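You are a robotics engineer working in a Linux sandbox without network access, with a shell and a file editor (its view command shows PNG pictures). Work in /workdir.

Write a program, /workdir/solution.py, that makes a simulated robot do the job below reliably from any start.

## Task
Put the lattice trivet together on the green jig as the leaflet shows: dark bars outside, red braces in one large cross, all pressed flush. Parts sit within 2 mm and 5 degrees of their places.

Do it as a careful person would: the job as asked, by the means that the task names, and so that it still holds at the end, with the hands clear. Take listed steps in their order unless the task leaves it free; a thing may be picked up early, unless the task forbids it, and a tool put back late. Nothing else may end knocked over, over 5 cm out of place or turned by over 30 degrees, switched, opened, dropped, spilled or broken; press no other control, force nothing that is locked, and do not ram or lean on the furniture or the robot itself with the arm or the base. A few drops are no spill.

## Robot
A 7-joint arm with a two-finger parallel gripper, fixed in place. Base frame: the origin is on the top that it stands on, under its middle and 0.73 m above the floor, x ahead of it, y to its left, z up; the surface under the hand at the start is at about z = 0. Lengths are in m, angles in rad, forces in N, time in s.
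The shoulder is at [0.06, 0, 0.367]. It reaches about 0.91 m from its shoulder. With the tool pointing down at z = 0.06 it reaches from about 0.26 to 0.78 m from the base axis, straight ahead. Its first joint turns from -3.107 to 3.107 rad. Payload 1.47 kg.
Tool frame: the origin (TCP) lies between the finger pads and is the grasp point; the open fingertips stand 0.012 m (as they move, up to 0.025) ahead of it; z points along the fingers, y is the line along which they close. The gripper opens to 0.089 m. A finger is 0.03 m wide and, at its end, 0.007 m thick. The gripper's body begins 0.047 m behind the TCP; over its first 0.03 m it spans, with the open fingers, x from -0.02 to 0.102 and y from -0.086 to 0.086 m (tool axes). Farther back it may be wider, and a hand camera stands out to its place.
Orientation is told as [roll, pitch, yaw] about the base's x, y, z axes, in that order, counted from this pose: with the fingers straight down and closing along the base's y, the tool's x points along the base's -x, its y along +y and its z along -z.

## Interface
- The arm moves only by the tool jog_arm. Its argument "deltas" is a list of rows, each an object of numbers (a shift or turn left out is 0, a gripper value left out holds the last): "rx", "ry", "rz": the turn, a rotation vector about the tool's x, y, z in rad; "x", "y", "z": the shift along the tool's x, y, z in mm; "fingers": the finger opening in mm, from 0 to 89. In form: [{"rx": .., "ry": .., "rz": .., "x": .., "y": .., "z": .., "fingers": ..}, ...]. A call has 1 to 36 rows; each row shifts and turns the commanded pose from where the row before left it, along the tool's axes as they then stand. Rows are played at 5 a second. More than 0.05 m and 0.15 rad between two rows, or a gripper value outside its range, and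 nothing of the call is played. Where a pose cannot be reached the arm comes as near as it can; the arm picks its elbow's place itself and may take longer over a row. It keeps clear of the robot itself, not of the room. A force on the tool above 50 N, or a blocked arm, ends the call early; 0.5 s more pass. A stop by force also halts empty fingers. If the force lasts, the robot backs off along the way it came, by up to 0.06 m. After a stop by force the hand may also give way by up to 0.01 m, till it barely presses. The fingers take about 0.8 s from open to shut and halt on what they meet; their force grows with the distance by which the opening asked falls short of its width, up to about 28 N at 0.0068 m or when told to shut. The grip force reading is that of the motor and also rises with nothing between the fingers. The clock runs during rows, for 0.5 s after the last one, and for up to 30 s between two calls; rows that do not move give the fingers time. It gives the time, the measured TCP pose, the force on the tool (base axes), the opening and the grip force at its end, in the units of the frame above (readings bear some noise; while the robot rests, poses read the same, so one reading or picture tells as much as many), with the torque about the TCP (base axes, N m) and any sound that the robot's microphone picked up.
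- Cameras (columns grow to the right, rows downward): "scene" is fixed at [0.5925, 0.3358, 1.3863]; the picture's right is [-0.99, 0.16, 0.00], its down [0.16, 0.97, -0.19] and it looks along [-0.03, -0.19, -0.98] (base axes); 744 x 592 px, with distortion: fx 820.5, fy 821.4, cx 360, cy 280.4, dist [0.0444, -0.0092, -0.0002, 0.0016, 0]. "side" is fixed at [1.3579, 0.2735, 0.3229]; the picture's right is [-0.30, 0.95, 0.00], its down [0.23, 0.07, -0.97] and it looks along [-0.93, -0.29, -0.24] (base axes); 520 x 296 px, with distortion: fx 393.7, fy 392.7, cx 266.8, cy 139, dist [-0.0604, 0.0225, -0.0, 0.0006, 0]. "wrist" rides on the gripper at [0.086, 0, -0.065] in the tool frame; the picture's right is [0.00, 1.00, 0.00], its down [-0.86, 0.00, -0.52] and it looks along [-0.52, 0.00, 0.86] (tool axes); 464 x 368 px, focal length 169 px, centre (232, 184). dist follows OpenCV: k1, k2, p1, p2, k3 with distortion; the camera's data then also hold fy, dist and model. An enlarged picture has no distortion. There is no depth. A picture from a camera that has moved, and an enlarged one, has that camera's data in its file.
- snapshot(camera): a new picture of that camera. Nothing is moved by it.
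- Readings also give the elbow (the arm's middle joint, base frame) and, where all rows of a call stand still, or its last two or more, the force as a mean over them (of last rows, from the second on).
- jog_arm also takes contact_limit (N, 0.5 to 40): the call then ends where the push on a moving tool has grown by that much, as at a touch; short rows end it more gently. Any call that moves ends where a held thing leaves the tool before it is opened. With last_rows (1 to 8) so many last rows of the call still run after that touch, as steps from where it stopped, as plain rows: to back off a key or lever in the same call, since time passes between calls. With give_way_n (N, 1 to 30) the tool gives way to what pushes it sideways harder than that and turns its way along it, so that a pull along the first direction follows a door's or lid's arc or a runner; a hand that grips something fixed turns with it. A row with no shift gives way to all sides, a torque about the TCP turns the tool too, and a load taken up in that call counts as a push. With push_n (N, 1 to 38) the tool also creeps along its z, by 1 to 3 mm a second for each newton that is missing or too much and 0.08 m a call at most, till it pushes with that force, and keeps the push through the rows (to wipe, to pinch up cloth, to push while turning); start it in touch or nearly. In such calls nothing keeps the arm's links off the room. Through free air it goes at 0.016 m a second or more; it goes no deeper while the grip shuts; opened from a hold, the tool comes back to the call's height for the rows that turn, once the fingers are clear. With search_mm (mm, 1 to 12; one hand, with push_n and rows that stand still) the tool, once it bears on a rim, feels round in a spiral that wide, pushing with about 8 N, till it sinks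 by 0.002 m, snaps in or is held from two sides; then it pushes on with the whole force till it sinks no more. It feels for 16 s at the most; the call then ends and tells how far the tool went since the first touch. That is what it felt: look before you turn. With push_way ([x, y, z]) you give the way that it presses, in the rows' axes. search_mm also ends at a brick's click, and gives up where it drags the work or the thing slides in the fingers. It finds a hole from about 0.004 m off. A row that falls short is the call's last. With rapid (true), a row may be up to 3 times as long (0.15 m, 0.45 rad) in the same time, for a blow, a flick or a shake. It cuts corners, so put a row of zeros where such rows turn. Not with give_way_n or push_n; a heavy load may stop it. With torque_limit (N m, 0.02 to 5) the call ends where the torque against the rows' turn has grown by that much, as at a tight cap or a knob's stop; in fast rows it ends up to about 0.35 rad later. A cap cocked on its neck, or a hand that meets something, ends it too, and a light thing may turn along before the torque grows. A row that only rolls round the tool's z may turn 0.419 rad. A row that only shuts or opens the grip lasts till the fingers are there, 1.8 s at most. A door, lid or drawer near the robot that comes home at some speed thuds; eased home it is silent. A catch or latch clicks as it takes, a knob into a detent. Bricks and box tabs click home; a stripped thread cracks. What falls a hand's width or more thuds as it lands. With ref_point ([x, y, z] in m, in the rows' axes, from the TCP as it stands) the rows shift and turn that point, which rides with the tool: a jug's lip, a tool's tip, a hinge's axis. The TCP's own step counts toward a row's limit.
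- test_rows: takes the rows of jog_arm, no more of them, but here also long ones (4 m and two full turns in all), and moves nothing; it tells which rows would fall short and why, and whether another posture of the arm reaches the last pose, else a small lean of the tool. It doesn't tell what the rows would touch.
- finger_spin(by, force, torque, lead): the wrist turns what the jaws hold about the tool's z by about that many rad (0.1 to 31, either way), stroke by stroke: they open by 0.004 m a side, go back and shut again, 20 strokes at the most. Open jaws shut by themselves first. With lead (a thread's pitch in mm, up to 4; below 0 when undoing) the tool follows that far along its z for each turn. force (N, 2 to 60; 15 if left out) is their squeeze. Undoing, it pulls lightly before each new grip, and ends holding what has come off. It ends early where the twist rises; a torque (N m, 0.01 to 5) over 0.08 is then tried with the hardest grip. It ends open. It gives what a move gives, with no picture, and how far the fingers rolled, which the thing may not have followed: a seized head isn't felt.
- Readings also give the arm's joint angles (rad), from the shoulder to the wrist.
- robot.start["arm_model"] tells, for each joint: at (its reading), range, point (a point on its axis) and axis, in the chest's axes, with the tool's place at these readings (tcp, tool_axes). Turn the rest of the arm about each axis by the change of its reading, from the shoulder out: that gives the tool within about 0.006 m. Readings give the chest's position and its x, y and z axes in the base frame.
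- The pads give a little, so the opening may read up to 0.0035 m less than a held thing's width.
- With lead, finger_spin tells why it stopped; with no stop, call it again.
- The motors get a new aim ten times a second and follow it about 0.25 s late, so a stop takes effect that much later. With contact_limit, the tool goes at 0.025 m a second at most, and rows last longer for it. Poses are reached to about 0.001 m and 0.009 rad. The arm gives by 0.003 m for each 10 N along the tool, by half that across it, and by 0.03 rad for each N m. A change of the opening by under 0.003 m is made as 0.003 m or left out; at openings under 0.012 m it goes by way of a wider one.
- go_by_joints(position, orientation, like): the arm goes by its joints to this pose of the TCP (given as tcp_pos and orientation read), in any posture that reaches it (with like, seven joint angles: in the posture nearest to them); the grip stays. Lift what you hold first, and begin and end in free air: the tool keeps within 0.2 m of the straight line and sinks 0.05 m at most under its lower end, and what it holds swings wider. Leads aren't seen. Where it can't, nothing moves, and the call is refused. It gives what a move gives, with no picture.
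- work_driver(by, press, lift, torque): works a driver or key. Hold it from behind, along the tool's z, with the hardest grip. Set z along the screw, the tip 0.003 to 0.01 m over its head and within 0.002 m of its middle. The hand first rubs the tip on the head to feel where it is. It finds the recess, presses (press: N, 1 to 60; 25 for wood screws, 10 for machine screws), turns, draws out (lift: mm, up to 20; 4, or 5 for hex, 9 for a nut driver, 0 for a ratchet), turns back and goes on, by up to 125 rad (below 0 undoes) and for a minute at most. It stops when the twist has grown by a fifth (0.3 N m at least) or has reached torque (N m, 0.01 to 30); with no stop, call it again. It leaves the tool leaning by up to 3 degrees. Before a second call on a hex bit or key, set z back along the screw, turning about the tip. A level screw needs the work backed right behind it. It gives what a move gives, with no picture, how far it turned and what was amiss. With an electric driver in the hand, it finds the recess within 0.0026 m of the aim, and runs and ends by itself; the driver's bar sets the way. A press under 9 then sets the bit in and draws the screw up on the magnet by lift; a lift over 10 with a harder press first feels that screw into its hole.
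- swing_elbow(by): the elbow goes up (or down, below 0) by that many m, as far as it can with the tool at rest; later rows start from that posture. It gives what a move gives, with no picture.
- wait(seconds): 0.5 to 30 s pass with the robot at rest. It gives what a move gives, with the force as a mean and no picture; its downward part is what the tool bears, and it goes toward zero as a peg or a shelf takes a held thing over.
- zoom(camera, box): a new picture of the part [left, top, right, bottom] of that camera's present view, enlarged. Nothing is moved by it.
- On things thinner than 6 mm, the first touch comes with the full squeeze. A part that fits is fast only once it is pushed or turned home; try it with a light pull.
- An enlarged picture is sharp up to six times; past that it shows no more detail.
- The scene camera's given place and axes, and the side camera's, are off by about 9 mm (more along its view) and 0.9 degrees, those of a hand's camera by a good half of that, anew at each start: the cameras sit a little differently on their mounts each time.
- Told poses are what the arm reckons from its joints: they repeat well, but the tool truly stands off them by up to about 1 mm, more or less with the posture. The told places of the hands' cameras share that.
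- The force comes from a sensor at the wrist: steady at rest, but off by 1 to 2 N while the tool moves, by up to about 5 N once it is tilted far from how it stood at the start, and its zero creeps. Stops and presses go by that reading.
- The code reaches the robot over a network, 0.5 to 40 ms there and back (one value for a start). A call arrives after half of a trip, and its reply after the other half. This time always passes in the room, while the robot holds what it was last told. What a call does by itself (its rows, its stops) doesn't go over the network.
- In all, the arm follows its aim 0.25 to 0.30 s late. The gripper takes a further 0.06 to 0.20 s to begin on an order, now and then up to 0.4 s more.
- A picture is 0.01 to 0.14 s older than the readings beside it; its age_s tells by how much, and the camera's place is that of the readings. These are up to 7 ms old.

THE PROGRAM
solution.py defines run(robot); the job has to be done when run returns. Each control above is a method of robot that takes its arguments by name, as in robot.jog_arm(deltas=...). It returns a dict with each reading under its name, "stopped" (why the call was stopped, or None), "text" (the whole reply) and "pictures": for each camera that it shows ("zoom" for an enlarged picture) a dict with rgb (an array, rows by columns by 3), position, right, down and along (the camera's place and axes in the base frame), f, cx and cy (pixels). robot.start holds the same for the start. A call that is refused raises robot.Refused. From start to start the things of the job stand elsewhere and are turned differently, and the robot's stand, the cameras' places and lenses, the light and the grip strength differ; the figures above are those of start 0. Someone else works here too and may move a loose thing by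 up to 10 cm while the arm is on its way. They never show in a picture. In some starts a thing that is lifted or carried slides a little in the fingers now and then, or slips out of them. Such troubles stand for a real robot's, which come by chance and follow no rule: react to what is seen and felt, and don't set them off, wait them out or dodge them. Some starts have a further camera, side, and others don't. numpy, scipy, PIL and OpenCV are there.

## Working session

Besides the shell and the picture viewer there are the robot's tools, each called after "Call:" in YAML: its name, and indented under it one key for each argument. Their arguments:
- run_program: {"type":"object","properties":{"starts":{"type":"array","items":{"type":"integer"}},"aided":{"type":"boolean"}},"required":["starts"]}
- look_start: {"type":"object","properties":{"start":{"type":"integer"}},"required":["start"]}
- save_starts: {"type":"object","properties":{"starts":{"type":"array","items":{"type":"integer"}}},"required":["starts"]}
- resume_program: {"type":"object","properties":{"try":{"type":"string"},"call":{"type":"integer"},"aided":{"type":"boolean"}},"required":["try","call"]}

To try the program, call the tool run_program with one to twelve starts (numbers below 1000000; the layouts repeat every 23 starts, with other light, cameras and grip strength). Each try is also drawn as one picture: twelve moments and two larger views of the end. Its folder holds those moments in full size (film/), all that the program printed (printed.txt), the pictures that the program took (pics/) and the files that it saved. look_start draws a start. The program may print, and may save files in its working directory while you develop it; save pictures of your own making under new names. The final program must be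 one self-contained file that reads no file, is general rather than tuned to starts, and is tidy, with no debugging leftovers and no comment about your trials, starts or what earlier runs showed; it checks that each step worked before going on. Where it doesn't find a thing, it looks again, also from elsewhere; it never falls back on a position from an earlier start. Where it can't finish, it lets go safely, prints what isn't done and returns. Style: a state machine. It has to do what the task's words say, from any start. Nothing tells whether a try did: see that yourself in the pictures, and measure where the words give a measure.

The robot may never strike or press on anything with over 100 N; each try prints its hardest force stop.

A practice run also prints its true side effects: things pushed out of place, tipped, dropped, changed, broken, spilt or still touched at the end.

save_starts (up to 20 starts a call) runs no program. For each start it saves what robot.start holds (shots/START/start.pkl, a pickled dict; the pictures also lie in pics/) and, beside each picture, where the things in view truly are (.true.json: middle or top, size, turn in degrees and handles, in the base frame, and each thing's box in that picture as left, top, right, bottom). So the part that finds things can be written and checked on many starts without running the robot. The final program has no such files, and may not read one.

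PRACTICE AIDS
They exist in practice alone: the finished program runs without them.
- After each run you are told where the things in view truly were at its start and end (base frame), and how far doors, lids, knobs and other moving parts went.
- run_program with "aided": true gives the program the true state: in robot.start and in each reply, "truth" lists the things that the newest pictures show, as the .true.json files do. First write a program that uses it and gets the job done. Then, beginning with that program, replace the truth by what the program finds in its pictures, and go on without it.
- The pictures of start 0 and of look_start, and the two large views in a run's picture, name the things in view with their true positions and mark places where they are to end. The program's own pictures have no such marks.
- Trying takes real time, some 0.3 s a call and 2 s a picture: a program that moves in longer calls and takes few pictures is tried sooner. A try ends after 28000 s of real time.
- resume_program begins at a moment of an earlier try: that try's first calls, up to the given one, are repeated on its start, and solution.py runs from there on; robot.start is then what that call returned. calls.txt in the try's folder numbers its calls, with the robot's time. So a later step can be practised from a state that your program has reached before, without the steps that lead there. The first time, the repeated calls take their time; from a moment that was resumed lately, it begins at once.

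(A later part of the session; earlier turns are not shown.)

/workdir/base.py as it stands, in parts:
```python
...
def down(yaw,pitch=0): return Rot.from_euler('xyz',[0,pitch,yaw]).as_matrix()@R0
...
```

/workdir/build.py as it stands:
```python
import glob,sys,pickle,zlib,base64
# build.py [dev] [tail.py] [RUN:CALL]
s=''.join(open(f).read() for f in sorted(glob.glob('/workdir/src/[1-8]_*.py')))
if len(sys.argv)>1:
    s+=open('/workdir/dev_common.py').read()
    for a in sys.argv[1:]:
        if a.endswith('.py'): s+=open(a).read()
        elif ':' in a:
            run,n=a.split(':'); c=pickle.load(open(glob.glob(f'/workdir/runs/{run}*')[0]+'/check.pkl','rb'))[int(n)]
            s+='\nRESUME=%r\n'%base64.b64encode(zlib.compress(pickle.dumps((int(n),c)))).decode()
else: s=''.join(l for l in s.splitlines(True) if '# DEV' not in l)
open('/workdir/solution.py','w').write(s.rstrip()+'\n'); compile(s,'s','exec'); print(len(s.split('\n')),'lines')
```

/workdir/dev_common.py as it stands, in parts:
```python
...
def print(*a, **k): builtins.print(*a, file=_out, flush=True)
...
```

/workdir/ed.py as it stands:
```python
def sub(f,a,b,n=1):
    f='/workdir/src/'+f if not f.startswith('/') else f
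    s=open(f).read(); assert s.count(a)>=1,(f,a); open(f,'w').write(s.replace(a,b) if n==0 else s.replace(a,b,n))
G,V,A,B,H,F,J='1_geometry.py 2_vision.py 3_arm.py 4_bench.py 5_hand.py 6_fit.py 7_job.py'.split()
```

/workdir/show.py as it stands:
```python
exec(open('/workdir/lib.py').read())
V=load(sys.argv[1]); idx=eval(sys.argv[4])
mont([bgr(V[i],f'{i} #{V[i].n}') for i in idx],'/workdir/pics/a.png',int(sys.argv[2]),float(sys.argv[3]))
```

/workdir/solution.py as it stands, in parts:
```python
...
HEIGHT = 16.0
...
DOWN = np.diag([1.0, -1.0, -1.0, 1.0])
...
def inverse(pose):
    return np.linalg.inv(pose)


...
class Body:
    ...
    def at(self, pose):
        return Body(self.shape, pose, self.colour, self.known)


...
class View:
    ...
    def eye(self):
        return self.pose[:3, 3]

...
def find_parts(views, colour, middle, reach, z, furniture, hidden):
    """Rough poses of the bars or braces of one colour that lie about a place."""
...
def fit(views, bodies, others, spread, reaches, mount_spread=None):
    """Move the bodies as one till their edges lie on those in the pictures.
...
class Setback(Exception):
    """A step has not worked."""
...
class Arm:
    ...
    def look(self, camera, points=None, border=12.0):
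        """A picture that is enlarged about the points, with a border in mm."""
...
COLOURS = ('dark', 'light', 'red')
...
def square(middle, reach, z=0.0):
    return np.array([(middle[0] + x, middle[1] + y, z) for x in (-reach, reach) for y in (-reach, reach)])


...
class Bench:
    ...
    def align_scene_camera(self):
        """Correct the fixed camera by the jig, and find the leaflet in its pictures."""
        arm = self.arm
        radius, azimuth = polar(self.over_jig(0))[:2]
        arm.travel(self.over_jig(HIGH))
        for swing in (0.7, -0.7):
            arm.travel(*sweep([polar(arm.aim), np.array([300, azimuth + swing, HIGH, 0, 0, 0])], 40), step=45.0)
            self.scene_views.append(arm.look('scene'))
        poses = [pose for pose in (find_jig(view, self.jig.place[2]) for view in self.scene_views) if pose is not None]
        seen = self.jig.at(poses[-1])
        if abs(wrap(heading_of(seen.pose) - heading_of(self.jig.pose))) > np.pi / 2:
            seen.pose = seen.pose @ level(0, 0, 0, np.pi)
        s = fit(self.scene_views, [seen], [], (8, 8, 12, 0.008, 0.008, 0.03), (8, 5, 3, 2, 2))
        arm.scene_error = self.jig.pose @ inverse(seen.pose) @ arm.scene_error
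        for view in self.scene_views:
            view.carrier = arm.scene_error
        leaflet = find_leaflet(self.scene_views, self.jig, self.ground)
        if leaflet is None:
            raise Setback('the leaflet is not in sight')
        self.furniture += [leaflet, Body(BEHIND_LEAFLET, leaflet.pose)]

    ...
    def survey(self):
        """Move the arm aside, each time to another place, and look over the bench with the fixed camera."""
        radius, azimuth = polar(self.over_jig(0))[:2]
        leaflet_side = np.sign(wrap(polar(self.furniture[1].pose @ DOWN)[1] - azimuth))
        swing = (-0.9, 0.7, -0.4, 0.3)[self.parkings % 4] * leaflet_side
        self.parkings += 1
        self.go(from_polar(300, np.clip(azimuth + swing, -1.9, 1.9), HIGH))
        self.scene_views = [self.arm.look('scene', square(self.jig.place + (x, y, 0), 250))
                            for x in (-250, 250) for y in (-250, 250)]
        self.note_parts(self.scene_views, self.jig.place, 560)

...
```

```bash
cd /workdir && for n in 1017 1040 1176 1351 1497 1567; do sed -n "$((n-1)),$((n+1))p" solution.py; echo ---; done
```

```text
        for colour in COLOURS:
            for pose in find_parts(views, colour, middle, reach, self.ground + HEIGHT / 2, self.furniture[:2], [self.jig]):
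                if not any(part.colour == colour and is_same(part, pose) for part in self.loose):
---
                middle = self.arm.pose[:3, 3] * (1, 1, 0)
                views = [self.arm.look('wrist', square(middle + (x, y, 0), 150)) for x in (-140, 140) for y in (-140, 140)]
                self.note_parts(views, middle, 290)
---
    pitches, rolls = np.arange(-6, 7) * 0.13, np.arange(-5, 6) * 0.095
    ways = [(0.2 * abs(shift - 1) + 50 * (abs(shift) > 60) + 80 * abs(pitch) + 150 * abs(roll) + 40 * bool(pitch or roll),
             shift, 0, pitch, roll, breadth, 3) for shift, pitch, roll in product(shifts, pitches[1:-1], rolls)]
---
        along, _, down = ((slid.corners - steady.corners) @ self.arm.pose[:3, :3]).T
        has_slid = support > steady_support + 0.03 and down.mean() > -1.5 and (down.max() > 2.6 or abs(along.mean()) > 2)
        self.held.pose = inverse(self.arm.pose) @ (slid if has_slid else steady).pose
---
    steps = []
    for layer, heading, side_up, entry, depth in (('lower', 0, np.eye(4), 6, 10), ('upper', np.pi / 2, DOWN, HEIGHT, 7.5)):
        for colour, line in zip(('dark', 'dark', 'light', 'light'), LINES[[0, 3, 1, 2]]):
---
        lattice = [body.at(body.pose) for body in [bench.jig] + bench.placed]
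        support = fit(views, lattice, [handler.carried] + bench.loose, (1, 1, 0.3, 0.001, 0.001, 0.003), (2, 1.2, 0.8, 0.8))
        return lattice[0].pose @ seat @ inverse(handler.held.pose)
---
```

```bash
cd /workdir && grep -h "    lattice" runs/02[0-8]*/log.txt | awk '{print $2}' | sort -n | awk '{a[NR]=$1} END{print a[1],a[2],a[3],a[5],a[int(NR/20)],a[int(NR/2)],NR}'; grep -h "    scene " runs/0[12][0-9]*/log.txt | awk '{print $2}' | sort -n | awk '{a[NR]=$1} END{print a[1],a[2],a[3],a[5],a[int(NR/2)],NR}'; grep -h "    jig " runs/0[12][0-9]*/log.txt | awk '{print $2}' | sort -n | awk '{a[NR]=$1} END{print a[1],a[2],a[3],a[5],a[int(NR/2)],NR}'
cat > e.py <<'EOF'
from ed import *
sub(B,'''        for colour in COLOURS:
            for pose in find_parts(views, colour, middle, reach, self.ground + HEIGHT / 2, self.furniture[:2], [self.jig]):
''','''        z = self.ground + HEIGHT / 2
        for colour in COLOURS:
            for pose in find_parts(views, colour, middle, reach, z, self.furniture[:2], [self.jig]):
''')
sub(B,'''                views = [self.arm.look('wrist', square(middle + (x, y, 0), 150)) for x in (-140, 140) for y in (-140, 140)]
''','''                views = [self.arm.look('wrist', square(corner, 150)) for corner in square(middle, 140)]
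''')
sub(B,'''        self.scene_views = [self.arm.look('scene', square(self.jig.place + (x, y, 0), 250))
                            for x in (-250, 250) for y in (-250, 250)]
''','''        self.scene_views = [self.arm.look('scene', square(corner, 250)) for corner in square(self.jig.place, 250)]
''')
sub(H,'''    ways = [(0.2 * abs(shift - 1) + 50 * (abs(shift) > 60) + 80 * abs(pitch) + 150 * abs(roll) + 40 * bool(pitch or roll),
             shift, 0, pitch, roll, breadth, 3) for shift, pitch, roll in product(shifts, pitches[1:-1], rolls)]
''','''    ways = [(0.2 * abs(shift - 1) + 50 * (abs(shift) > 60) + 40 * bool(pitch or roll)
             + 80 * abs(pitch) + 150 * abs(roll), shift, 0, pitch, roll, breadth, 3)
            for shift, pitch, roll in product(shifts, pitches[1:-1], rolls)]
''')
sub(H,'''        has_slid = support > steady_support + 0.03 and down.mean() > -1.5 and (down.max() > 2.6 or abs(along.mean()) > 2)
''','''        has_moved = down.max() > 2.6 or abs(along.mean()) > 2
        has_slid = has_moved and down.mean() > -1.5 and support > steady_support + 0.03
''')
sub(F,'''    steps = []
    for layer, heading, side_up, entry, depth in (('lower', 0, np.eye(4), 6, 10), ('upper', np.pi / 2, DOWN, HEIGHT, 7.5)):
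''','''    steps, layers = [], (('lower', 0, np.eye(4), 6, 10), ('upper', np.pi / 2, DOWN, HEIGHT, 7.5))
    for layer, heading, side_up, entry, depth in layers:
''')
sub(F,'''        support = fit(views, lattice, [handler.carried] + bench.loose, (1, 1, 0.3, 0.001, 0.001, 0.003), (2, 1.2, 0.8, 0.8))
''','''        support = fit(views, lattice, [handler.carried] + bench.loose,
                      (1, 1, 0.3, 0.001, 0.001, 0.003), (2, 1.2, 0.8, 0.8))
''')
sub(F,'''        return lattice[0].pose @ seat @ inverse(handler.held.pose)''','''        jig = lattice[0] if support > 0.3 else bench.jig
        return jig.pose @ seat @ inverse(handler.held.pose)''')
sub(B,'''        s = fit(self.scene_views, [seen], [], (8, 8, 12, 0.008, 0.008, 0.03), (8, 5, 3, 2, 2))
        print('    scene', s, seen.place''','''        fit(self.scene_views, [seen], [], (8, 8, 12, 0.008, 0.008, 0.03), (8, 5, 3, 2, 2))
        print('    scene', seen.place''')
sub(B,'''        seen = self.jig.at(poses[-1])
''','''        if not poses:
            raise Setback('the fixed camera does not see the jig')
        seen = self.jig.at(poses[-1])
''')
EOF
python3 e.py; python3 build.py; awk 'length>120{print FILENAME": "FNR": "length}' solution.py; python3 build.py dev
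```

```text
0.2 0.33 0.34 0.56 0.68 0.83 410
0.7269736842105263 0.7335526315789473 0.8903508771929824 0.8903508771929824 0.9730496453900709 57
0.8780062739630533 0.8896952104499274 0.8899715793747462 0.8940338379341051 0.9259388038942976 57
1877 lines
1972 lines
```

Call:
run_program:
  starts: [69,73,77,72,78,75,80,71]

```text
start 69: the program ran to its end; ended at 395 s after 317 calls; force stops 0; side effects: none; picture: runs/032_start69/film.png
truly, at the start (base frame, m): 
truly, at the end (base frame, m): 
placed 0 real 309 cpu 40 calls 317 pics 120 t 395

start 73: the program ran to its end; ended at 938 s after 623 calls; force stops 0; side effects: none; picture: runs/032_start73/film.png
truly, at the start (base frame, m): 
truly, at the end (base frame, m): dark lattice bar middle [0.5, 0.08, 0.02], turned -180.0 degrees; dark lattice bar middle [0.422, 0.002, 0.02], turned -90.0 degrees; pale lattice bar middle [0.5, 0.028, 0.02], turned 180.0 degrees; pale lattice bar middle [0.474, 0.002, 0.02], turned -90.0 degrees; pale lattice bar middle [0.5, -0.024, 0.02], turned 180.0 degrees; pale lattice bar middle [0.526, 0.002, 0.02], turned -90.0 degrees; dark lattice bar middle [0.5, -0.076, 0.02], turned 0.0 degrees; dark lattice bar middle [0.578, 0.002, 0.02], turned 90.0 degrees; corner brace middle [0.552, -0.051, 0.02], turned -45.0 degrees; corner brace middle [0.449, 0.054, 0.02], turned 136.0 degrees; corner brace middle [0.448, -0.05, 0.02], turned -134.0 degrees; corner brace middle [0.553, 0.054, 0.02], turned 45.0 degrees; notched centre brace middle [0.5, 0.002, 0.02], turned 45.0 degrees; notched centre brace middle [0.5, 0.002, 0.02], turned 135.0 degrees; leaflet middle [0.518, -0.319, 0.133], turned -179.0 degrees
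placed 14 real 670 cpu 49 calls 623 pics 192 t 937

start 77: the program ran to its end; ended at 995 s after 656 calls; force stops 0; side effects: none; picture: runs/032_start77/film.png
truly, at the start (base frame, m): 
truly, at the end (base frame, m): 
placed 14 real 696 cpu 51 calls 656 pics 194 t 995

start 72: the program ran to its end; ended at 1159 s after 786 calls; force stops 0; side effects: none; picture: runs/032_start72/film.png
truly, at the start (base frame, m): 
truly, at the end (base frame, m): 
placed 7 real 814 cpu 76 calls 786 pics 268 t 1158

start 78: the program ran to its end; ended at 1064 s after 685 calls; force stops 0; side effects: none; picture: runs/032_start78/film.png
truly, at the start (base frame, m): 
truly, at the end (base frame, m): 
placed 14 real 739 cpu 59 calls 685 pics 198 t 1064

start 75: the program ran to its end; ended at 1104 s after 700 calls; force stops 0; side effects: none; picture: runs/032_start75/film.png
truly, at the start (base frame, m): 
truly, at the end (base frame, m): dark lattice bar middle [0.549, -0.088, 0.02], turned -45.0 degrees; dark lattice bar middle [0.439, -0.088, 0.02], turned -135.0 degrees; pale lattice bar middle [0.476, -0.161, 0.02], turned -45.0 degrees; pale lattice bar middle [0.476, -0.124, 0.02], turned 45.0 degrees; pale lattice bar middle [0.512, -0.124, 0.02], turned -45.0 degrees; pale lattice bar middle [0.513, -0.161, 0.02], turned 45.0 degrees; dark lattice bar middle [0.439, -0.198, 0.02], turned -45.0 degrees; dark lattice bar middle [0.549, -0.198, 0.02], turned -135.0 degrees; corner brace middle [0.421, -0.143, 0.02], turned 0.0 degrees; corner brace middle [0.494, -0.217, 0.02], turned -91.0 degrees; corner brace middle [0.494, -0.07, 0.02], turned -90.0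 degrees; corner brace middle [0.568, -0.143, 0.02], turned 1.0 degrees; notched centre brace middle [0.494, -0.143, 0.02], turned 0.0 degrees; notched centre brace middle [0.494, -0.143, 0.02], turned -90.0 degrees; leaflet middle [0.726, 0.077, 0.133], turned -42.0 degrees
placed 14 real 739 cpu 51 calls 700 pics 187 t 1104

start 80: the program ran to its end; ended at 946 s after 635 calls; force stops 0; side effects: none; picture: runs/032_start80/film.png
truly, at the start (base frame, m): 
truly, at the end (base frame, m): dark lattice bar middle [0.5, -0.026, 0.02], turned -180.0 degrees; dark lattice bar middle [0.422, 0.052, 0.02], turned -90.0 degrees; pale lattice bar middle [0.5, 0.026, 0.02], turned 0.0 degrees; pale lattice bar middle [0.474, 0.052, 0.02], turned -90.0 degrees; pale lattice bar middle [0.5, 0.078, 0.02], turned 180.0 degrees; pale lattice bar middle [0.526, 0.052, 0.02], turned -90.0 degrees; dark lattice bar middle [0.5, 0.13, 0.02], turned 180.0 degrees; dark lattice bar middle [0.578, 0.052, 0.02], turned -90.0 degrees; corner brace middle [0.448, 0.0, 0.02], turned -135.0 degrees; corner brace middle [0.552, 0.0, 0.02], turned -45.0 degrees; corner brace middle [0.448, 0.104, 0.02], turned 134.0 degrees; corner brace middle [0.553, 0.104, 0.02], turned -135.0 degrees; notched centre brace middle [0.5, 0.052, 0.02], turned -135.0 degrees; notched centre brace middle [0.5, 0.052, 0.02], turned 135.0 degrees; leaflet middle [0.446, -0.276, 0.133], turned -176.0 degrees
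placed 14 real 683 cpu 50 calls 635 pics 195 t 945

start 71: the program ran to its end; ended at 934 s after 625 calls; force stops 0; side effects: none; picture: runs/032_start71/film.png
truly, at the start (base frame, m): 
truly, at the end (base frame, m): dark lattice bar middle [0.62, -0.088, 0.02], turned -45.0 degrees; dark lattice bar middle [0.509, -0.088, 0.02], turned 45.0 degrees; pale lattice bar middle [0.583, -0.124, 0.02], turned 135.0 degrees; pale lattice bar middle [0.583, -0.161, 0.02], turned -135.0 degrees; pale lattice bar middle [0.546, -0.161, 0.02], turned 135.0 degrees; pale lattice bar middle [0.546, -0.125, 0.02], turned -135.0 degrees; dark lattice bar middle [0.509, -0.198, 0.02], turned 135.0 degrees; dark lattice bar middle [0.62, -0.198, 0.02], turned -135.0 degrees; corner brace middle [0.565, -0.069, 0.02], turned 90.0 degrees; corner brace middle [0.639, -0.143, 0.02], turned -180.0 degrees; corner brace middle [0.565, -0.217, 0.02], turned 90.0 degrees; corner brace middle [0.491, -0.142, 0.02], turned -180.0 degrees; notched centre brace middle [0.565, -0.143, 0.02], turned 0.0 degrees; notched centre brace middle [0.565, -0.143, 0.02], turned -90.0 degrees; leaflet middle [0.824, 0.05, 0.133], turned -51.0 degrees
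placed 14 real 687 cpu 53 calls 625 pics 197 t 933
```

```bash
cd /workdir && cat > l2.sh <<'EOF'
sed 's/F \[.*\] w / w /; s/M \[.*q \[/q [/; s/{.mean force.*//' runs/$1*/log.txt | cut -c1-220
EOF
chmod +x l2.sh; ./l2.sh 032_start69 | head -70; ./l2.sh 032_start69 | grep -c .; ./l2.sh 032_start69 | grep Setback | sort | uniq -c
```

```text
STATE calibrate 0
   #1 jog n3  [ 302.  -326.4  350.3]  w 88.7 q [-1.  -0.2  0.1  2.2  0.   1.2  2.2] t 1.3  
   #3 go_ n0  [459.9 -17.2 349.8]  w 88.7 q [-0.1 -0.2  0.1  2.2  0.   1.2 -0. ] t 4.6  
   #4 jog n6  [460.  -18.7 200.2]  w 24.5 q [-0.1 -0.   0.1  2.5 -0.   0.7  0. ] t 6.4  
   #6 jog n6  [507.2  -5.1  54.4]  w 0.0 q [-0.   0.5  0.   2.3 -0.   0.3  0. ] t 8.2  
   #7 jog n33 {'contact_limit': 4} [507.7  -4.8  36.5]  w 0.0 q [-0.   0.6  0.   2.3 -0.   0.3  0. ] t 12.8 stopped in row 20: touch 
   #8 jog n6  [487.4  -5.3 150.1]  w 23.9 q [-0.   0.2  0.   2.4 -0.   0.6  0. ] t 14.6  
   #13 jog n14  [505.9 -25.3 120.4]  w 23.9 q [-0.2  0.3  0.2  2.3 -0.1  0.5 -1.5] t 18.0  
   #18 jog n25  [505.9  15.2 120.5]  w 23.9 q [ 0.3  0.3 -0.3  2.3  0.2  0.5  1.4] t 23.7  
    jig 0.5196607555898227 [509.447  -7.005  12.227] [ 0.    -0.    -3.138] [2.841 3.723 1.647] [-0.009 -0.003 -0.004]
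   #23 jog n13  [508.8  -7.5 350.7]  w 23.9 q [ 0.2 -0.1 -0.2  2.1 -0.   1.2  0. ] t 27.4  
   #24 jog n11  [292.3 189.2 350.7]  w 23.9 q [ 0.6 -0.6  0.1  2.5  0.1  1.2 -0. ] t 30.1  
   #26 jog n13  [ 286.6 -197.2  350. ]  w 23.9 q [-0.2 -0.7 -0.4  2.5 -0.3  1.3  0.3] t 33.4  
    scene [-6.842 -7.83  20.15 ] [-0.002  0.002  0.003]
STATE survey 0
   #29 jog n16  [249.7 231.  350.3]  w 23.9 q [ 0.7 -0.6  0.2  2.5  0.1  1.2 -0.1] t 37.6  
STATE choose 0
CHECKPOINT 33
STATE inspect 0
   #35 jog n12  [349.5  61.1  96. ]  w 23.9 q [ 0.3  0.  -0.1  2.9 -0.   0.2  0. ] t 41.4  
    refit light 0.47 0.324 1.0 [1.489 3.744 0.3  ]
    id dark [340.7  59.2   5.3] [0.153 0.193 0.028 0.278]
STATE choose 0
CHECKPOINT 38
STATE inspect 0
   #40 jog n15  [794.3  61.   73.1]  w 23.9 q [ 0.2  1.1 -0.2  1.2  0.2  0.6  0.4] t 46.5  
    refit light 0.82 0.05 1.0 [-5.362 -5.108 -0.011]
    id dark [765.7 -55.7   5.3] [0.03  0.218 0.14  0.139]
STATE choose 0
CHECKPOINT 43
STATE take 0
   #45 jog n6  [744.5 -44.2  65.6]  w 23.9 q [ 0.   1.1 -0.1  1.1  0.2  1.   0.3] t 49.5  
    grasp [685.857  -0.063  32.375  -0.331  -0.      0.002] 24 [26.    -0.022 22.923]
    refit dark 0.86 0.004 1.0 [ 0.727  0.416 -0.717]
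   #48 jog n12  [744.6 -43.4  47.6]  w 23.9 q [ 0.   1.2 -0.1  1.   0.2  0.9  0.3] t 52.7  
   #49 jog n10 {'contact_limit': 6} [744.7 -43.4  39.9]  w 23.9 q [ 0.   1.2 -0.1  1.   0.2  0.9  0.3] t 54.7 stopped in row 7: touch 
   #50 jog n4  [745.  -43.   40.8]  w 23.9 q [ 0.   1.2 -0.1  1.   0.2  0.9  0.3] t 56.1  
   #51 jog n6  [744.9 -42.8  74.9]  w 23.9 q [ 0.   1.1 -0.1  1.1  0.2  1.   0.3] t 57.9  
Setback: the fingers met something on their way down.
STATE recover 0
   #52 jog n5  [745.6 -43.1 111.5]  w 23.9 q [ 0.   1.  -0.2  1.1  0.2  1.   0.3] t 59.4  
STATE survey 0
   #54 jog n19  [ 286.9 -196.3  352.3]  w 23.9 q [-0.3 -0.7 -0.3  2.5 -0.2  1.3  0.2] t 63.8  
STATE choose 0
CHECKPOINT 58
STATE inspect 0
   #60 jog n20  [773.  -43.6  94.8]  w 23.9 q [-0.   1.3 -0.1  0.7  0.1  1.2 -1.2] t 69.2  
    refit light 0.11 0.731 0.23 [0.57  4.042 0.072]
    refit dark 0.92 0.007 1.0 [ 0.38   0.511 -0.187]
    id dark [773.  -41.1   6. ] [0.014 0.33  0.648 0.126]
STATE choose 0
CHECKPOINT 63
STATE take 0
   #65 jog n18  [750.7 -29.8  65.2]  w 23.9 q [ 0.1  1.2 -0.3  1.   0.3  1.   0.2] t 75.2  
    grasp [691.057  -0.042  30.978  -0.371  -0.001   0.   ] 24 [26.    -0.016 22.923]
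    refit dark 0.02 1.0 0.0 [ 0.158 -0.069  0.013]
Setback: the part is not where it was.
STATE recover 0
   #68 jog n6  [750.3 -29.8 110.7]  w 23.9 q [ 0.2  1.1 -0.4  1.   0.4  1.1  0.2] t 77.2  
STATE survey 0
   #70 jog n17  [338.8 112.7 349.7]  w 23.9 q [ 0.7 -0.6 -0.2  2.5 -0.1  1.2  0.1] t 81.2  
STATE choose 0
CHECKPOINT 74
STATE inspect 0
   #76 jog n18  [773.1 -43.6  95.6]  w 23.9 q [ 0.   1.3 -0.3  0.7  0.3  1.2 -1.3] t 86.2  
    refit light 0.17 0.733 0.11 [ 2.051  4.133 -0.012]
    refit dark 0.92 0.008 1.0 [ 0.311  0.527 -0.103]
    id dark [770.9 -40.    6.2] [0.014 0.759 0.694 0.136]
STATE choose 0
CHECKPOINT 79
341
      1 Setback: the fingers did not close on the part.
      2 Setback: the fingers met something on their way down.
      1 Setback: the lower dark bar did not go in.
      1 Setback: the part has slipped out of the fingers.
      3 Setback: the part is not where it was.
```

```bash
cd /workdir && ./l2.sh 032_start72 | grep -n "STATE\|Setback\|grasp\|rake\|drag\|held\|refit\|  id\|CHECK" | sed -n '/STATE press 6/,$p' | head -90
```

```text
437:STATE press 6
443:    refit light 0.98 0.001 1.0 [ 0.479 -0.533  0.395]
444:STATE choose 7
447:CHECKPOINT 435
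448:STATE take 7
450:    grasp [191.011   0.345  33.39    1.241   0.031   0.09 ] 26 [52.    -2.077 24.755]
451:    refit light 0.75 0.008 1.0 [ 0.354 -0.211  0.026]
456:    held same  0.82 0.94 -1.43 ends 1.0 [-50.618   1.002  21.411] d [ 1.71   1.002 -2.802] [-0.09  14.03  -9.934]
457:STATE insert 7
458:STATE set_down 7
459:   #447 jog n24  [324.6 114.2  74.6]  w 0.0 q [ 0.7  0.1 -0.2  2.8  0.2  0.2 -0.9] t 628.0 stopped in row 9: the held thing left the tool; the commanded pose is now the measured one 
460:Setback: the part has slipped out of the fingers.
461:STATE recover 7
463:STATE choose 7
464:CHECKPOINT 448
465:STATE rescue 7
470:    id light [282.3  51.6  10.2] [0.18  0.251 0.249 0.265 0.205 0.211 0.171 0.236]
476:    id light [279.3  52.    6.5] [0.119 0.232 0.224 0.257 0.257 0.097 0.087 0.126]
479:STATE take 7
481:    grasp [225.531   0.246  31.885   1.52   -0.006  -0.01 ] 28 [ 3.     0.247 24.991]
482:    refit light 0.97 0.018 1.0 [ 0.129  0.225 -0.076]
487:    held same  0.93 0.93 0.11 ends 1.0 [-2.934  0.414 24.552] d [0.372 0.414 0.072] [ -0.086   0.597 -10.167]
488:STATE set_down 7
490:    held same  0.97 0.97 0.27 ends 1.0 [-2.886  0.273 24.676] d [ 0.01  -0.139  0.185] [-0.043  1.122 -1.19 ]
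496:STATE choose 7
497:CHECKPOINT 484
498:STATE press_all 7
549:STATE choose 7
550:CHECKPOINT 534
551:STATE inspect 7
553:    id light [384.1 179.2   6.6] [0.145 0.18  0.224 0.031]
554:STATE choose 7
555:CHECKPOINT 539
556:STATE roll_over 7
557:STATE take 7
559:    grasp [373.362   0.505  30.049  -0.002   0.      0.   ] 28 [ 3.    -0.011 23.493]
560:    refit light 0.98 0.005 1.0 [ 0.318 -0.171  0.253]
565:    held same  0.96 0.96 0.07 ends 1.0 [-3.064  0.279 23.956] d [0.115 0.279 0.053] [  0.05    0.347 -10.812]
566:STATE set_down 7
568:    held same  0.96 0.95 0.15 ends 1.0 [-3.138  0.254 24.061] d [-0.105 -0.03   0.149] [ 0.142 -0.089 -0.652]
574:STATE choose 7
575:CHECKPOINT 558
576:STATE roll_over 7
579:    grasp [450.057   0.488  32.618   1.587   1.1     0.018] 43 [ 0.    -7.173 26.495]
580:    refit light 0.99 0.049 1.0 [1.658 0.938 0.203]
590:STATE choose 7
591:CHECKPOINT 570
592:STATE inspect 7
594:    id light [455.2 219.3   6.5] [0.236 0.175 0.14  0.039]
595:STATE choose 7
596:CHECKPOINT 575
597:STATE roll_over 7
598:STATE take 7
600:    grasp [455.072   0.507  29.982   0.004  -0.      0.003] 28 [ 3.     0.011 23.493]
601:    refit light 0.98 0.005 1.0 [-0.633 -0.405 -0.134]
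606:    held same  0.97 0.97 -0.15 ends 1.0 [-2.756  0.253 23.132] d [-0.035  0.253 -0.215] [-0.172 -0.57  -9.394]
607:STATE set_down 7
609:    held same  0.96 0.97 -0.24 ends 1.0 [-2.743  0.274 23.046] d [ 0.088  0.03  -0.282] [-0.175  0.167 -0.976]
615:STATE choose 7
616:CHECKPOINT 594
617:STATE roll_over 7
620:    grasp [450.057   0.488  32.618   1.587   1.1     0.018] 43 [ 0.    -7.173 26.495]
621:    refit light 0.99 0.062 1.0 [2.528 0.208 0.064]
625:   #602 jog n1  [460.8 210.4  36.3]  w 0.0 q [ 0.2  0.9 -0.1  1.8  1.1  1.4 -2.8] t 877.4 stopped in row 1: the held thing left the tool; the commanded pose is now the measured one 
628:Setback: the fingers did not close on the part.
629:STATE recover 7
633:STATE survey 7
635:STATE choose 7
636:CHECKPOINT 614
637:STATE inspect 7
639:    id light [459.4 217.6   6.5] [0.254 0.181 0.149 0.045]
640:STATE choose 7
641:CHECKPOINT 619
642:STATE roll_over 7
644:    grasp [454.889   0.483  32.936   1.583   1.1     0.014] 43 [ 0.004 -7.173 26.476]
645:    refit light 0.99 0.071 1.0 [ 0.785  0.005 -0.141]
652:Setback: the fingers did not close on the part.
653:STATE recover 7
655:STATE survey 7
657:STATE choose 7
658:CHECKPOINT 635
659:STATE inspect 7
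661:    id light [460.4 217.4   6.5] [0.3   0.229 0.21  0.099]
662:STATE choose 7
663:CHECKPOINT 640
664:STATE roll_over 7
665:STATE take 7
667:    grasp [458.614   0.497  29.975  -0.007  -0.     -0.001] 28 [ 3.     0.005 23.493]
668:    refit light 0.98 0.004 1.0 [-0.55  -0.514  0.219]
673:    held same  0.97 0.96 -0.01 ends 1.0 [-3.21   0.251 23.801] d [ 0.183  0.251 -0.232] [ -0.24   -2.053 -13.498]
```

```bash
cd /workdir && python3 show.py 032_start69 4 0.8 "0,1,2,3,4,5,6,7,8,9,10,11,12,13,14,15"; ./l2.sh 032_start72 | sed -n '574,590p;615,628p;642,652p;673,800p' | cut -c1-200
```

```text
STATE choose 7
CHECKPOINT 558
STATE roll_over 7
   #560 jog n36  [473.2 184.7  47.9]  w 42.8 q [-0.2  0.9  0.3  1.8  0.8  1.2 -2.6] t 811.4  
   #561 jog n1  [473.2 184.7  48.1]  w 42.8 q [-0.2  0.9  0.3  1.8  0.8  1.2 -2.6] t 812.2  
    grasp [450.057   0.488  32.618   1.587   1.1     0.018] 43 [ 0.    -7.173 26.495]
    refit light 0.99 0.049 1.0 [1.658 0.938 0.203]
   #564 jog n20  [459.3 212.   48.3]  w 42.8 q [-0.2  0.9  0.3  1.9  0.8  1.1 -2.6] t 817.1  
   #565 jog n20 {'contact_limit': 2.5} [458.9 212.2  32.8]  w 42.8 q [-0.2  1.   0.3  1.8  0.8  1.1 -2.7] t 821.0 stopped in row 17: touch 
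    touch [-0.169  0.084 -0.021] True
   #566 jog n1  [458.7 212.1  32.9]  w 39.6 q [-0.2  1.   0.3  1.8  0.8  1.1 -2.7] t 822.8  
   #567 jog n15  [440.  246.4  29.4]  w 39.6 q [ 0.9  0.6 -0.3  2.3  0.3  0.3 -1.7] t 826.3  
   #568 jog n14 {'contact_limit': 2} [440.3 246.5  27.7]  w 39.6 q [ 0.9  0.6 -0.3  2.3  0.3  0.3 -1.7] t 828.1 stopped in row 6: touch 
    rolled 0.5892716782919063 2.4848391697306464 [-0.005 -0.388 -0.922 10.904] True
   #569 jog n4  [440.2 246.4  27.7]  w 42.4 q [ 0.9  0.6 -0.3  2.3  0.3  0.3 -1.7] t 829.7  
   #570 jog n6  [438.9 248.3  62.1]  w 42.4 q [ 0.9  0.5 -0.3  2.3  0.2  0.4 -1.6] t 831.5  
STATE choose 7
STATE choose 7
CHECKPOINT 594
STATE roll_over 7
   #596 jog n36  [472.4 184.5  48.8]  w 42.8 q [ 0.2  0.9 -0.2  1.8  1.1  1.4 -2.8] t 867.0  
   #597 jog n1  [472.4 184.4  48.9]  w 42.8 q [ 0.2  0.9 -0.2  1.8  1.1  1.4 -2.8] t 867.8  
    grasp [450.057   0.488  32.618   1.587   1.1     0.018] 43 [ 0.    -7.173 26.495]
    refit light 0.99 0.062 1.0 [2.528 0.208 0.064]
   #600 jog n19  [461.  211.2  48.6]  w 42.8 q [ 0.2  0.9 -0.1  1.8  1.1  1.4 -2.8] t 872.4  
   #601 jog n20 {'contact_limit': 2.5} [461.3 211.7  34.8]  w 42.8 q [ 0.2  0.9 -0.1  1.8  1.1  1.4 -2.8] t 876.1 stopped in row 16: touch 
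    touch [1.341 0.303 2.118] True
   #602 jog n1  [460.8 210.4  36.3]  w 0.0 q [ 0.2  0.9 -0.1  1.8  1.1  1.4 -2.8] t 877.4 stopped in row 1: the held thing left the tool; the commanded pose is now the measured one 
   #603 jog n4  [461.2 210.3  36.2]  w 42.4 q [ 0.2  0.9 -0.1  1.8  1.1  1.4 -2.8] t 879.4  
   #604 jog n6  [475.  184.1  51.6]  w 42.4 q [ 0.1  0.9 -0.2  1.8  1.   1.4 -2.8] t 881.2  
Setback: the fingers did not close on the part.
STATE roll_over 7
   #621 jog n15  [477.2 184.4  47.5]  w 42.4 q [-0.5  1.1  0.6  1.8  0.4  1.  -2.5] t 901.9  
    grasp [454.889   0.483  32.936   1.583   1.1     0.014] 43 [ 0.004 -7.173 26.476]
    refit light 0.99 0.071 1.0 [ 0.785  0.005 -0.141]
   #624 jog n20  [464.2 210.9  48.4]  w 42.4 q [-0.5  1.1  0.6  1.9  0.5  1.  -2.4] t 906.8  
   #625 jog n20 {'contact_limit': 2.5} [464.3 212.   34.9]  w 42.4 q [-0.5  1.1  0.6  1.9  0.5  1.  -2.4] t 910.3 stopped in row 15: touch 
    touch [0.676 0.721 2.104] True
   #626 jog n1  [463.5 211.6  36. ]  w 0.0 q [-0.5  1.1  0.6  1.9  0.5  1.  -2.5] t 912.1  
   #627 jog n4  [464.2 211.4  35.1]  w 42.8 q [-0.5  1.1  0.6  1.9  0.5  1.  -2.5] t 914.1  
   #628 jog n6  [478.7 184.7  50.4]  w 42.8 q [-0.5  1.1  0.6  1.8  0.4  1.1 -2.4] t 915.9  
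Setback: the fingers did not close on the part.
    held same  0.97 0.96 -0.01 ends 1.0 [-3.21   0.251 23.801] d [ 0.183  0.251 -0.232] [ -0.24   -2.053 -13.498]
STATE set_down 7
   #653 jog n12  [433.7 257.8  49.7]  w 16.1 q [ 0.2  0.6  0.4  2.2 -0.5  0.4  0.4] t 949.5  
    held same  0.97 0.97 0.23 ends 1.0 [-3.288  0.309 23.91 ] d [ 0.     0.07  -0.102] [-0.314 -3.23  -0.474]
   #656 jog n1  [433.8 257.8  49.7]  w 16.1 q [ 0.2  0.6  0.4  2.2 -0.5  0.4  0.4] t 950.6  
   #657 jog n15 {'contact_limit': 4} [433.8 258.5  30.5]  w 16.1 q [ 0.2  0.6  0.3  2.2 -0.6  0.4  0.4] t 953.7 stopped in row 13: touch 
    down 0.4151434594502277
   #658 jog n4  [433.9 257.5  30.5]  w 24.8 q [ 0.2  0.6  0.3  2.2 -0.6  0.4  0.4] t 955.5  
   #659 jog n6  [434.3 257.7  64.1]  w 24.8 q [ 0.1  0.5  0.4  2.3 -0.5  0.4  0.4] t 957.3  
STATE choose 7
CHECKPOINT 659
STATE roll_over 7
   #661 jog n36  [452.6 224.5  48.3]  w 42.8 q [-0.8  1.4  1.   1.9 -0.2  1.  -2. ] t 965.1  
   #662 jog n1  [452.6 224.5  48.4]  w 42.8 q [-0.8  1.4  1.   1.9 -0.2  1.  -2. ] t 965.9  
    grasp [450.057   0.588  32.618   1.587   1.1     0.018] 43 [-0.    -7.173 26.495]
    refit light 0.98 0.051 1.0 [1.824 0.574 0.042]
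   #665 jog n20  [435.7 250.3  48.7]  w 42.8 q [-0.8  1.4  1.   1.9 -0.2  0.9 -2. ] t 970.8  
   #666 jog n20 {'contact_limit': 2.5} [436.2 251.3  31.8]  w 42.8 q [-0.8  1.5  1.   1.9 -0.2  0.9 -2. ] t 975.2 stopped in row 19: touch 
    touch [ 0.05   0.941 -0.861] True
   #667 jog n1  [436.2 251.2  31.9]  w 39.6 q [-0.8  1.5  1.   1.9 -0.2  0.9 -2. ] t 976.9  
   #668 jog n15  [413.8 283.3  28.7]  w 39.6 q [ 0.2  0.7  0.4  2.2 -0.8  0.4 -0.9] t 980.5  
   #669 jog n14 {'contact_limit': 2} [413.9 283.1  25.5]  w 39.6 q [ 0.2  0.7  0.4  2.2 -0.8  0.4 -0.9] t 982.8 stopped in row 9: touch 
    rolled -1.4560958350302595 0.14066069770044898 [-0.011 -0.39  -0.921  9.45 ] True
   #670 jog n4  [413.8 283.1  25.5]  w 42.4 q [ 0.2  0.7  0.4  2.2 -0.8  0.4 -0.9] t 984.4  
   #671 jog n6  [412.6 285.5  60. ]  w 42.4 q [ 0.2  0.6  0.5  2.2 -0.7  0.5 -0.9] t 986.2  
STATE choose 7
CHECKPOINT 671
STATE inspect 7
   #673 jog n6  [418.4 274.8  93. ]  w 23.6 q [ 0.   0.5  0.6  2.3 -0.5  0.5 -1.1] t 988.1  
    id light [432.7 257.4   6.2] [0.235 0.183 0.154 0.055]
STATE choose 7
CHECKPOINT 676
STATE roll_over 7
   #678 jog n15  [454.3 227.   47.2]  w 42.4 q [-0.7  1.3  0.9  1.8 -0.1  1.  -2.1] t 993.0  
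    grasp [453.077   0.589  31.856   1.589   1.1     0.02 ] 43 [-0.226 -7.173 25.624]
    refit light 0.95 0.058 1.0 [ 0.845  0.181 -0.048]
   #681 jog n20  [438.2 251.3  48.2]  w 42.4 q [-0.7  1.3  0.9  1.9 -0.1  0.9 -2.1] t 997.9  
   #682 jog n20 {'contact_limit': 2.5} [437.9 251.9  32.4]  w 42.4 q [-0.7  1.4  0.9  1.9 -0.1  0.9 -2.1] t 1002.0 stopped in row 18: touch 
    touch [0.167 0.144 0.591] True
   #683 jog n1  [437.7 251.9  32.7]  w 39.6 q [-0.7  1.4  0.9  1.9 -0.1  0.9 -2.1] t 1003.2  
   #684 jog n15  [414.9 283.6  29.7]  w 39.6 q [ 0.4  0.6  0.2  2.2 -0.6  0.4 -1. ] t 1006.8  
   #685 jog n14 {'contact_limit': 2} [414.8 283.7  27.7]  w 39.6 q [ 0.4  0.6  0.2  2.2 -0.6  0.4 -1. ] t 1008.5 stopped in row 6: touch 
    rolled 0.3661721968826619 2.432256847581895 [-0.007 -0.389 -0.921 10.877] True
   #686 jog n4  [414.8 283.6  27.7]  w 42.4 q [ 0.4  0.6  0.2  2.2 -0.6  0.4 -1. ] t 1010.1  
   #687 jog n6  [413.4 285.3  61.8]  w 42.4 q [ 0.4  0.5  0.3  2.3 -0.5  0.4 -1.1] t 1011.9  
STATE choose 7
CHECKPOINT 687
STATE inspect 7
   #689 jog n6  [418.2 275.   94. ]  w 23.6 q [ 0.2  0.4  0.4  2.3 -0.4  0.5 -1.2] t 1013.8  
    id light [433.1 258.4   6.2] [0.236 0.19  0.144 0.052]
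STATE choose 7
CHECKPOINT 692
STATE roll_over 7
   #694 jog n15  [455.3 227.6  47.9]  w 42.4 q [-0.6  1.2  0.8  1.8  0.1  1.  -2.2] t 1018.6  
    grasp [454.029   0.59   32.113   1.607   1.099   0.039] 43 [-0.151 -7.173 25.916]
    refit light 0.98 0.057 1.0 [ 0.772  0.316 -0.139]
   #697 jog n20  [438.2 253.7  48.3]  w 42.4 q [-0.6  1.2  0.8  1.9  0.1  0.9 -2.2] t 1023.4  
   #698 jog n20 {'contact_limit': 2.5} [437.6 253.9  32. ]  w 42.4 q [-0.6  1.3  0.8  1.9  0.1  0.9 -2.2] t 1027.7 stopped in row 18: touch 
    touch [-0.494  1.001  0.026] True
   #699 jog n1  [437.7 253.8  32.1]  w 39.6 q [-0.6  1.3  0.8  1.9  0.1  0.9 -2.2] t 1029.2  
   #700 jog n15  [415.3 285.2  28.9]  w 39.6 q [ 0.6  0.6  0.1  2.2 -0.4  0.3 -1.2] t 1032.8  
   #701 jog n14 {'contact_limit': 2} [415.6 285.1  25.8]  w 39.6 q [ 0.6  0.6  0.1  2.2 -0.4  0.3 -1.2] t 1034.9 stopped in row 8: touch 
    rolled -0.322601722760524 0.6377753446270109 [-0.004 -0.389 -0.921  9.897] True
   #702 jog n4  [415.6 285.1  25.8]  w 42.4 q [ 0.6  0.6  0.1  2.2 -0.4  0.3 -1.2] t 1036.7  
   #703 jog n6  [414.1 287.5  59.8]  w 42.4 q [ 0.6  0.5  0.1  2.3 -0.3  0.4 -1.2] t 1038.5  
STATE choose 7
CHECKPOINT 703
STATE inspect 7
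   #705 jog n6  [418.6 276.6  93.2]  w 23.6 q [ 0.4  0.4  0.2  2.3 -0.2  0.4 -1.4] t 1040.4  
    id light [434.7 259.7   6.4] [0.241 0.193 0.14  0.056]
STATE choose 7
CHECKPOINT 708
STATE roll_over 7
   #710 jog n15  [456.7 229.8  48.3]  w 42.4 q [-0.4  1.1  0.6  1.8  0.4  1.1 -2.4] t 1045.2  
    grasp [456.163   0.59   32.618   1.618   1.099   0.052] 43 [-0.079 -7.173 26.195]
    refit light 0.97 0.056 1.0 [ 0.454  0.396 -0.239]
   #713 jog n20  [439.7 254.7  48.5]  w 42.4 q [-0.4  1.1  0.7  1.9  0.4  1.  -2.4] t 1050.0  
   #714 jog n20 {'contact_limit': 2.5} [439.8 255.4  35.4]  w 42.4 q [-0.4  1.1  0.6  1.8  0.4  1.  -2.4] t 1053.7 stopped in row 16: touch 
    touch [0.384 1.065 3.021] True
   #715 jog n4  [439.8 255.4  35.4]  w 42.4 q [-0.4  1.1  0.6  1.8  0.4  1.  -2.4] t 1055.1  
   #716 jog n6  [457.5 231.   51. ]  w 42.4 q [-0.4  1.1  0.6  1.8  0.4  1.1 -2.4] t 1056.8  
Setback: the fingers met something on their way down.
STATE recover 7
   #717 jog n6  [457.3 231.4 109.8]  w 42.4 q [-0.5  1.   0.7  1.9  0.4  1.1 -2.4] t 1058.6  
STATE survey 7
   #719 jog n26  [334.4 120.  349.9]  w 42.4 q [-0.3 -0.7  0.5  2.5  0.4  1.3 -0.3] t 1064.8  
STATE choose 7
CHECKPOINT 723
STATE inspect 7
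   #725 jog n14  [442.1 251.7  91. ]  w 23.6 q [-0.1  0.5  0.7  2.2 -0.7  0.6  2. ] t 1069.0  
    id light [433.8 258.6   6.8] [0.147 0.175 0.239 0.023]
STATE choose 7
CHECKPOINT 728
STATE roll_over 7
STATE take 7
   #730 jog n18  [436.7 261.1  64.8]  w 27.6 q [-0.3  0.8  0.9  2.2 -1.   0.7  0.7] t 1074.6  
    grasp [457.576   0.605  30.303   0.039   0.001   0.   ] 28 [ 3.    -0.016 23.493]
    refit light 0.97 0.005 1.0 [ 0.557 -0.124 -0.267]
   #733 jog n12  [436.2 260.8  46.9]  w 27.6 q [-0.3  0.8  0.8  2.2 -1.1  0.6  0.7] t 1077.8  
   #734 jog n10 {'contact_limit': 6} [436.1 260.7  31.2]  w 27.6 q [-0.2  0.8  0.8  2.2 -1.1  0.6  0.7] t 1080.4  
   #735 jog n1  [436.1 260.8  31.3]  w 16.1 q [-0.2  0.8  0.8  2.2 -1.1  0.6  0.7] t 1081.6  
   #736 jog n8  [436.5 260.3  60.5]  w 16.1 q [-0.3  0.8  0.9  2.2 -1.   0.7  0.6] t 1083.8  
    held same  0.94 0.97 0.52 ends 1.0 [-2.87   0.307 24.644] d [-0.168  0.307 -0.114] [ -0.176  -6.435 -14.981]
STATE set_down 7
   #741 jog n11  [456.1 218.8  50.6]  w 16.1 q [-0.4  0.8  0.8  2.2 -1.   0.6  0.7] t 1087.3  
    held same  0.94 0.97 0.05 ends 1.0 [-2.859  0.325 24.452] d [ 0.086  0.032 -0.297] [-0.224 -3.326  0.28 ]
   #744 jog n1  [456.2 218.8  50.6]  w 16.1 q [-0.4  0.8  0.8  2.2 -1.   0.6  0.7] t 1088.4  
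   #745 jog n15 {'contact_limit': 4} [456.4 219.1  31.2]  w 16.1 q [-0.3  0.8  0.7  2.2 -1.1  0.6  0.8] t 1091.4 stopped in row 12: touch 
    down 0.35916928102023604
   #746 jog n4  [456.5 219.   31.2]  w 24.8 q [-0.3  0.8  0.7  2.2 -1.1  0.6  0.8] t 1093.2  
   #747 jog n6  [456.2 218.5  65.3]  w 24.8 q [-0.4  0.7  0.8  2.2 -1.   0.6  0.7] t 1095.0  
STATE choose 7
   #749 jog n15  [418.    0.3 349.8]  w 24.8 q [-2.   0.7  2.2  2.3 -0.5  1.3  0.5] t 1098.6  
   #750 go_ n0  [420.3   1.4 350. ]  w 24.8 q [-0.  -0.4  0.   2.4  0.   1.2  0. ] t 1102.0  
CHECKPOINT 750
STATE roll_over 7
   #752 jog n31  [471.6 184.5  48.4]  w 42.8 q [-0.   0.9  0.1  1.8  0.9  1.3 -2.7] t 1108.8  
    grasp [450.057   0.488  32.618   1.587   1.1     0.018] 43 [ 0.    -7.173 26.495]
    refit light 0.98 0.055 1.0 [1.215 0.516 0.141]
   #755 jog n20  [458.2 211.5  48.6]  w 42.8 q [-0.   0.9  0.1  1.9  0.9  1.2 -2.7] t 1113.6  
   #756 jog n20 {'contact_limit': 2.5} [458.4 212.7  32.1]  w 42.8 q [-0.   0.9  0.1  1.8  0.9  1.2 -2.7] t 1118.0 stopped in row 19: touch 
    touch [-0.194  1.024 -0.659] True
   #757 jog n1  [458.4 212.6  32.2]  w 39.6 q [-0.   0.9  0.1  1.8  0.9  1.2 -2.7] t 1119.7  
   #758 jog n15  [439.9 245.9  29.1]  w 39.6 q [ 1.   0.6 -0.3  2.2  0.4  0.3 -1.8] t 1123.3  
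   #759 jog n14 {'contact_limit': 2} [440.2 245.9  26. ]  w 39.6 q [ 1.   0.6 -0.4  2.2  0.5  0.4 -1.8] t 1125.6 stopped in row 9: touch 
    rolled -0.7192906984102123 0.7068392279870377 [-0.01  -0.39  -0.921 10.089] True
   #760 jog n4  [440.1 245.9  26. ]  w 42.4 q [ 1.   0.6 -0.4  2.2  0.5  0.3 -1.8] t 1127.2  
   #761 jog n6  [438.8 248.5  59.8]  w 42.4 q [ 1.1  0.6 -0.4  2.3  0.4  0.4 -1.7] t 1129.0  
```

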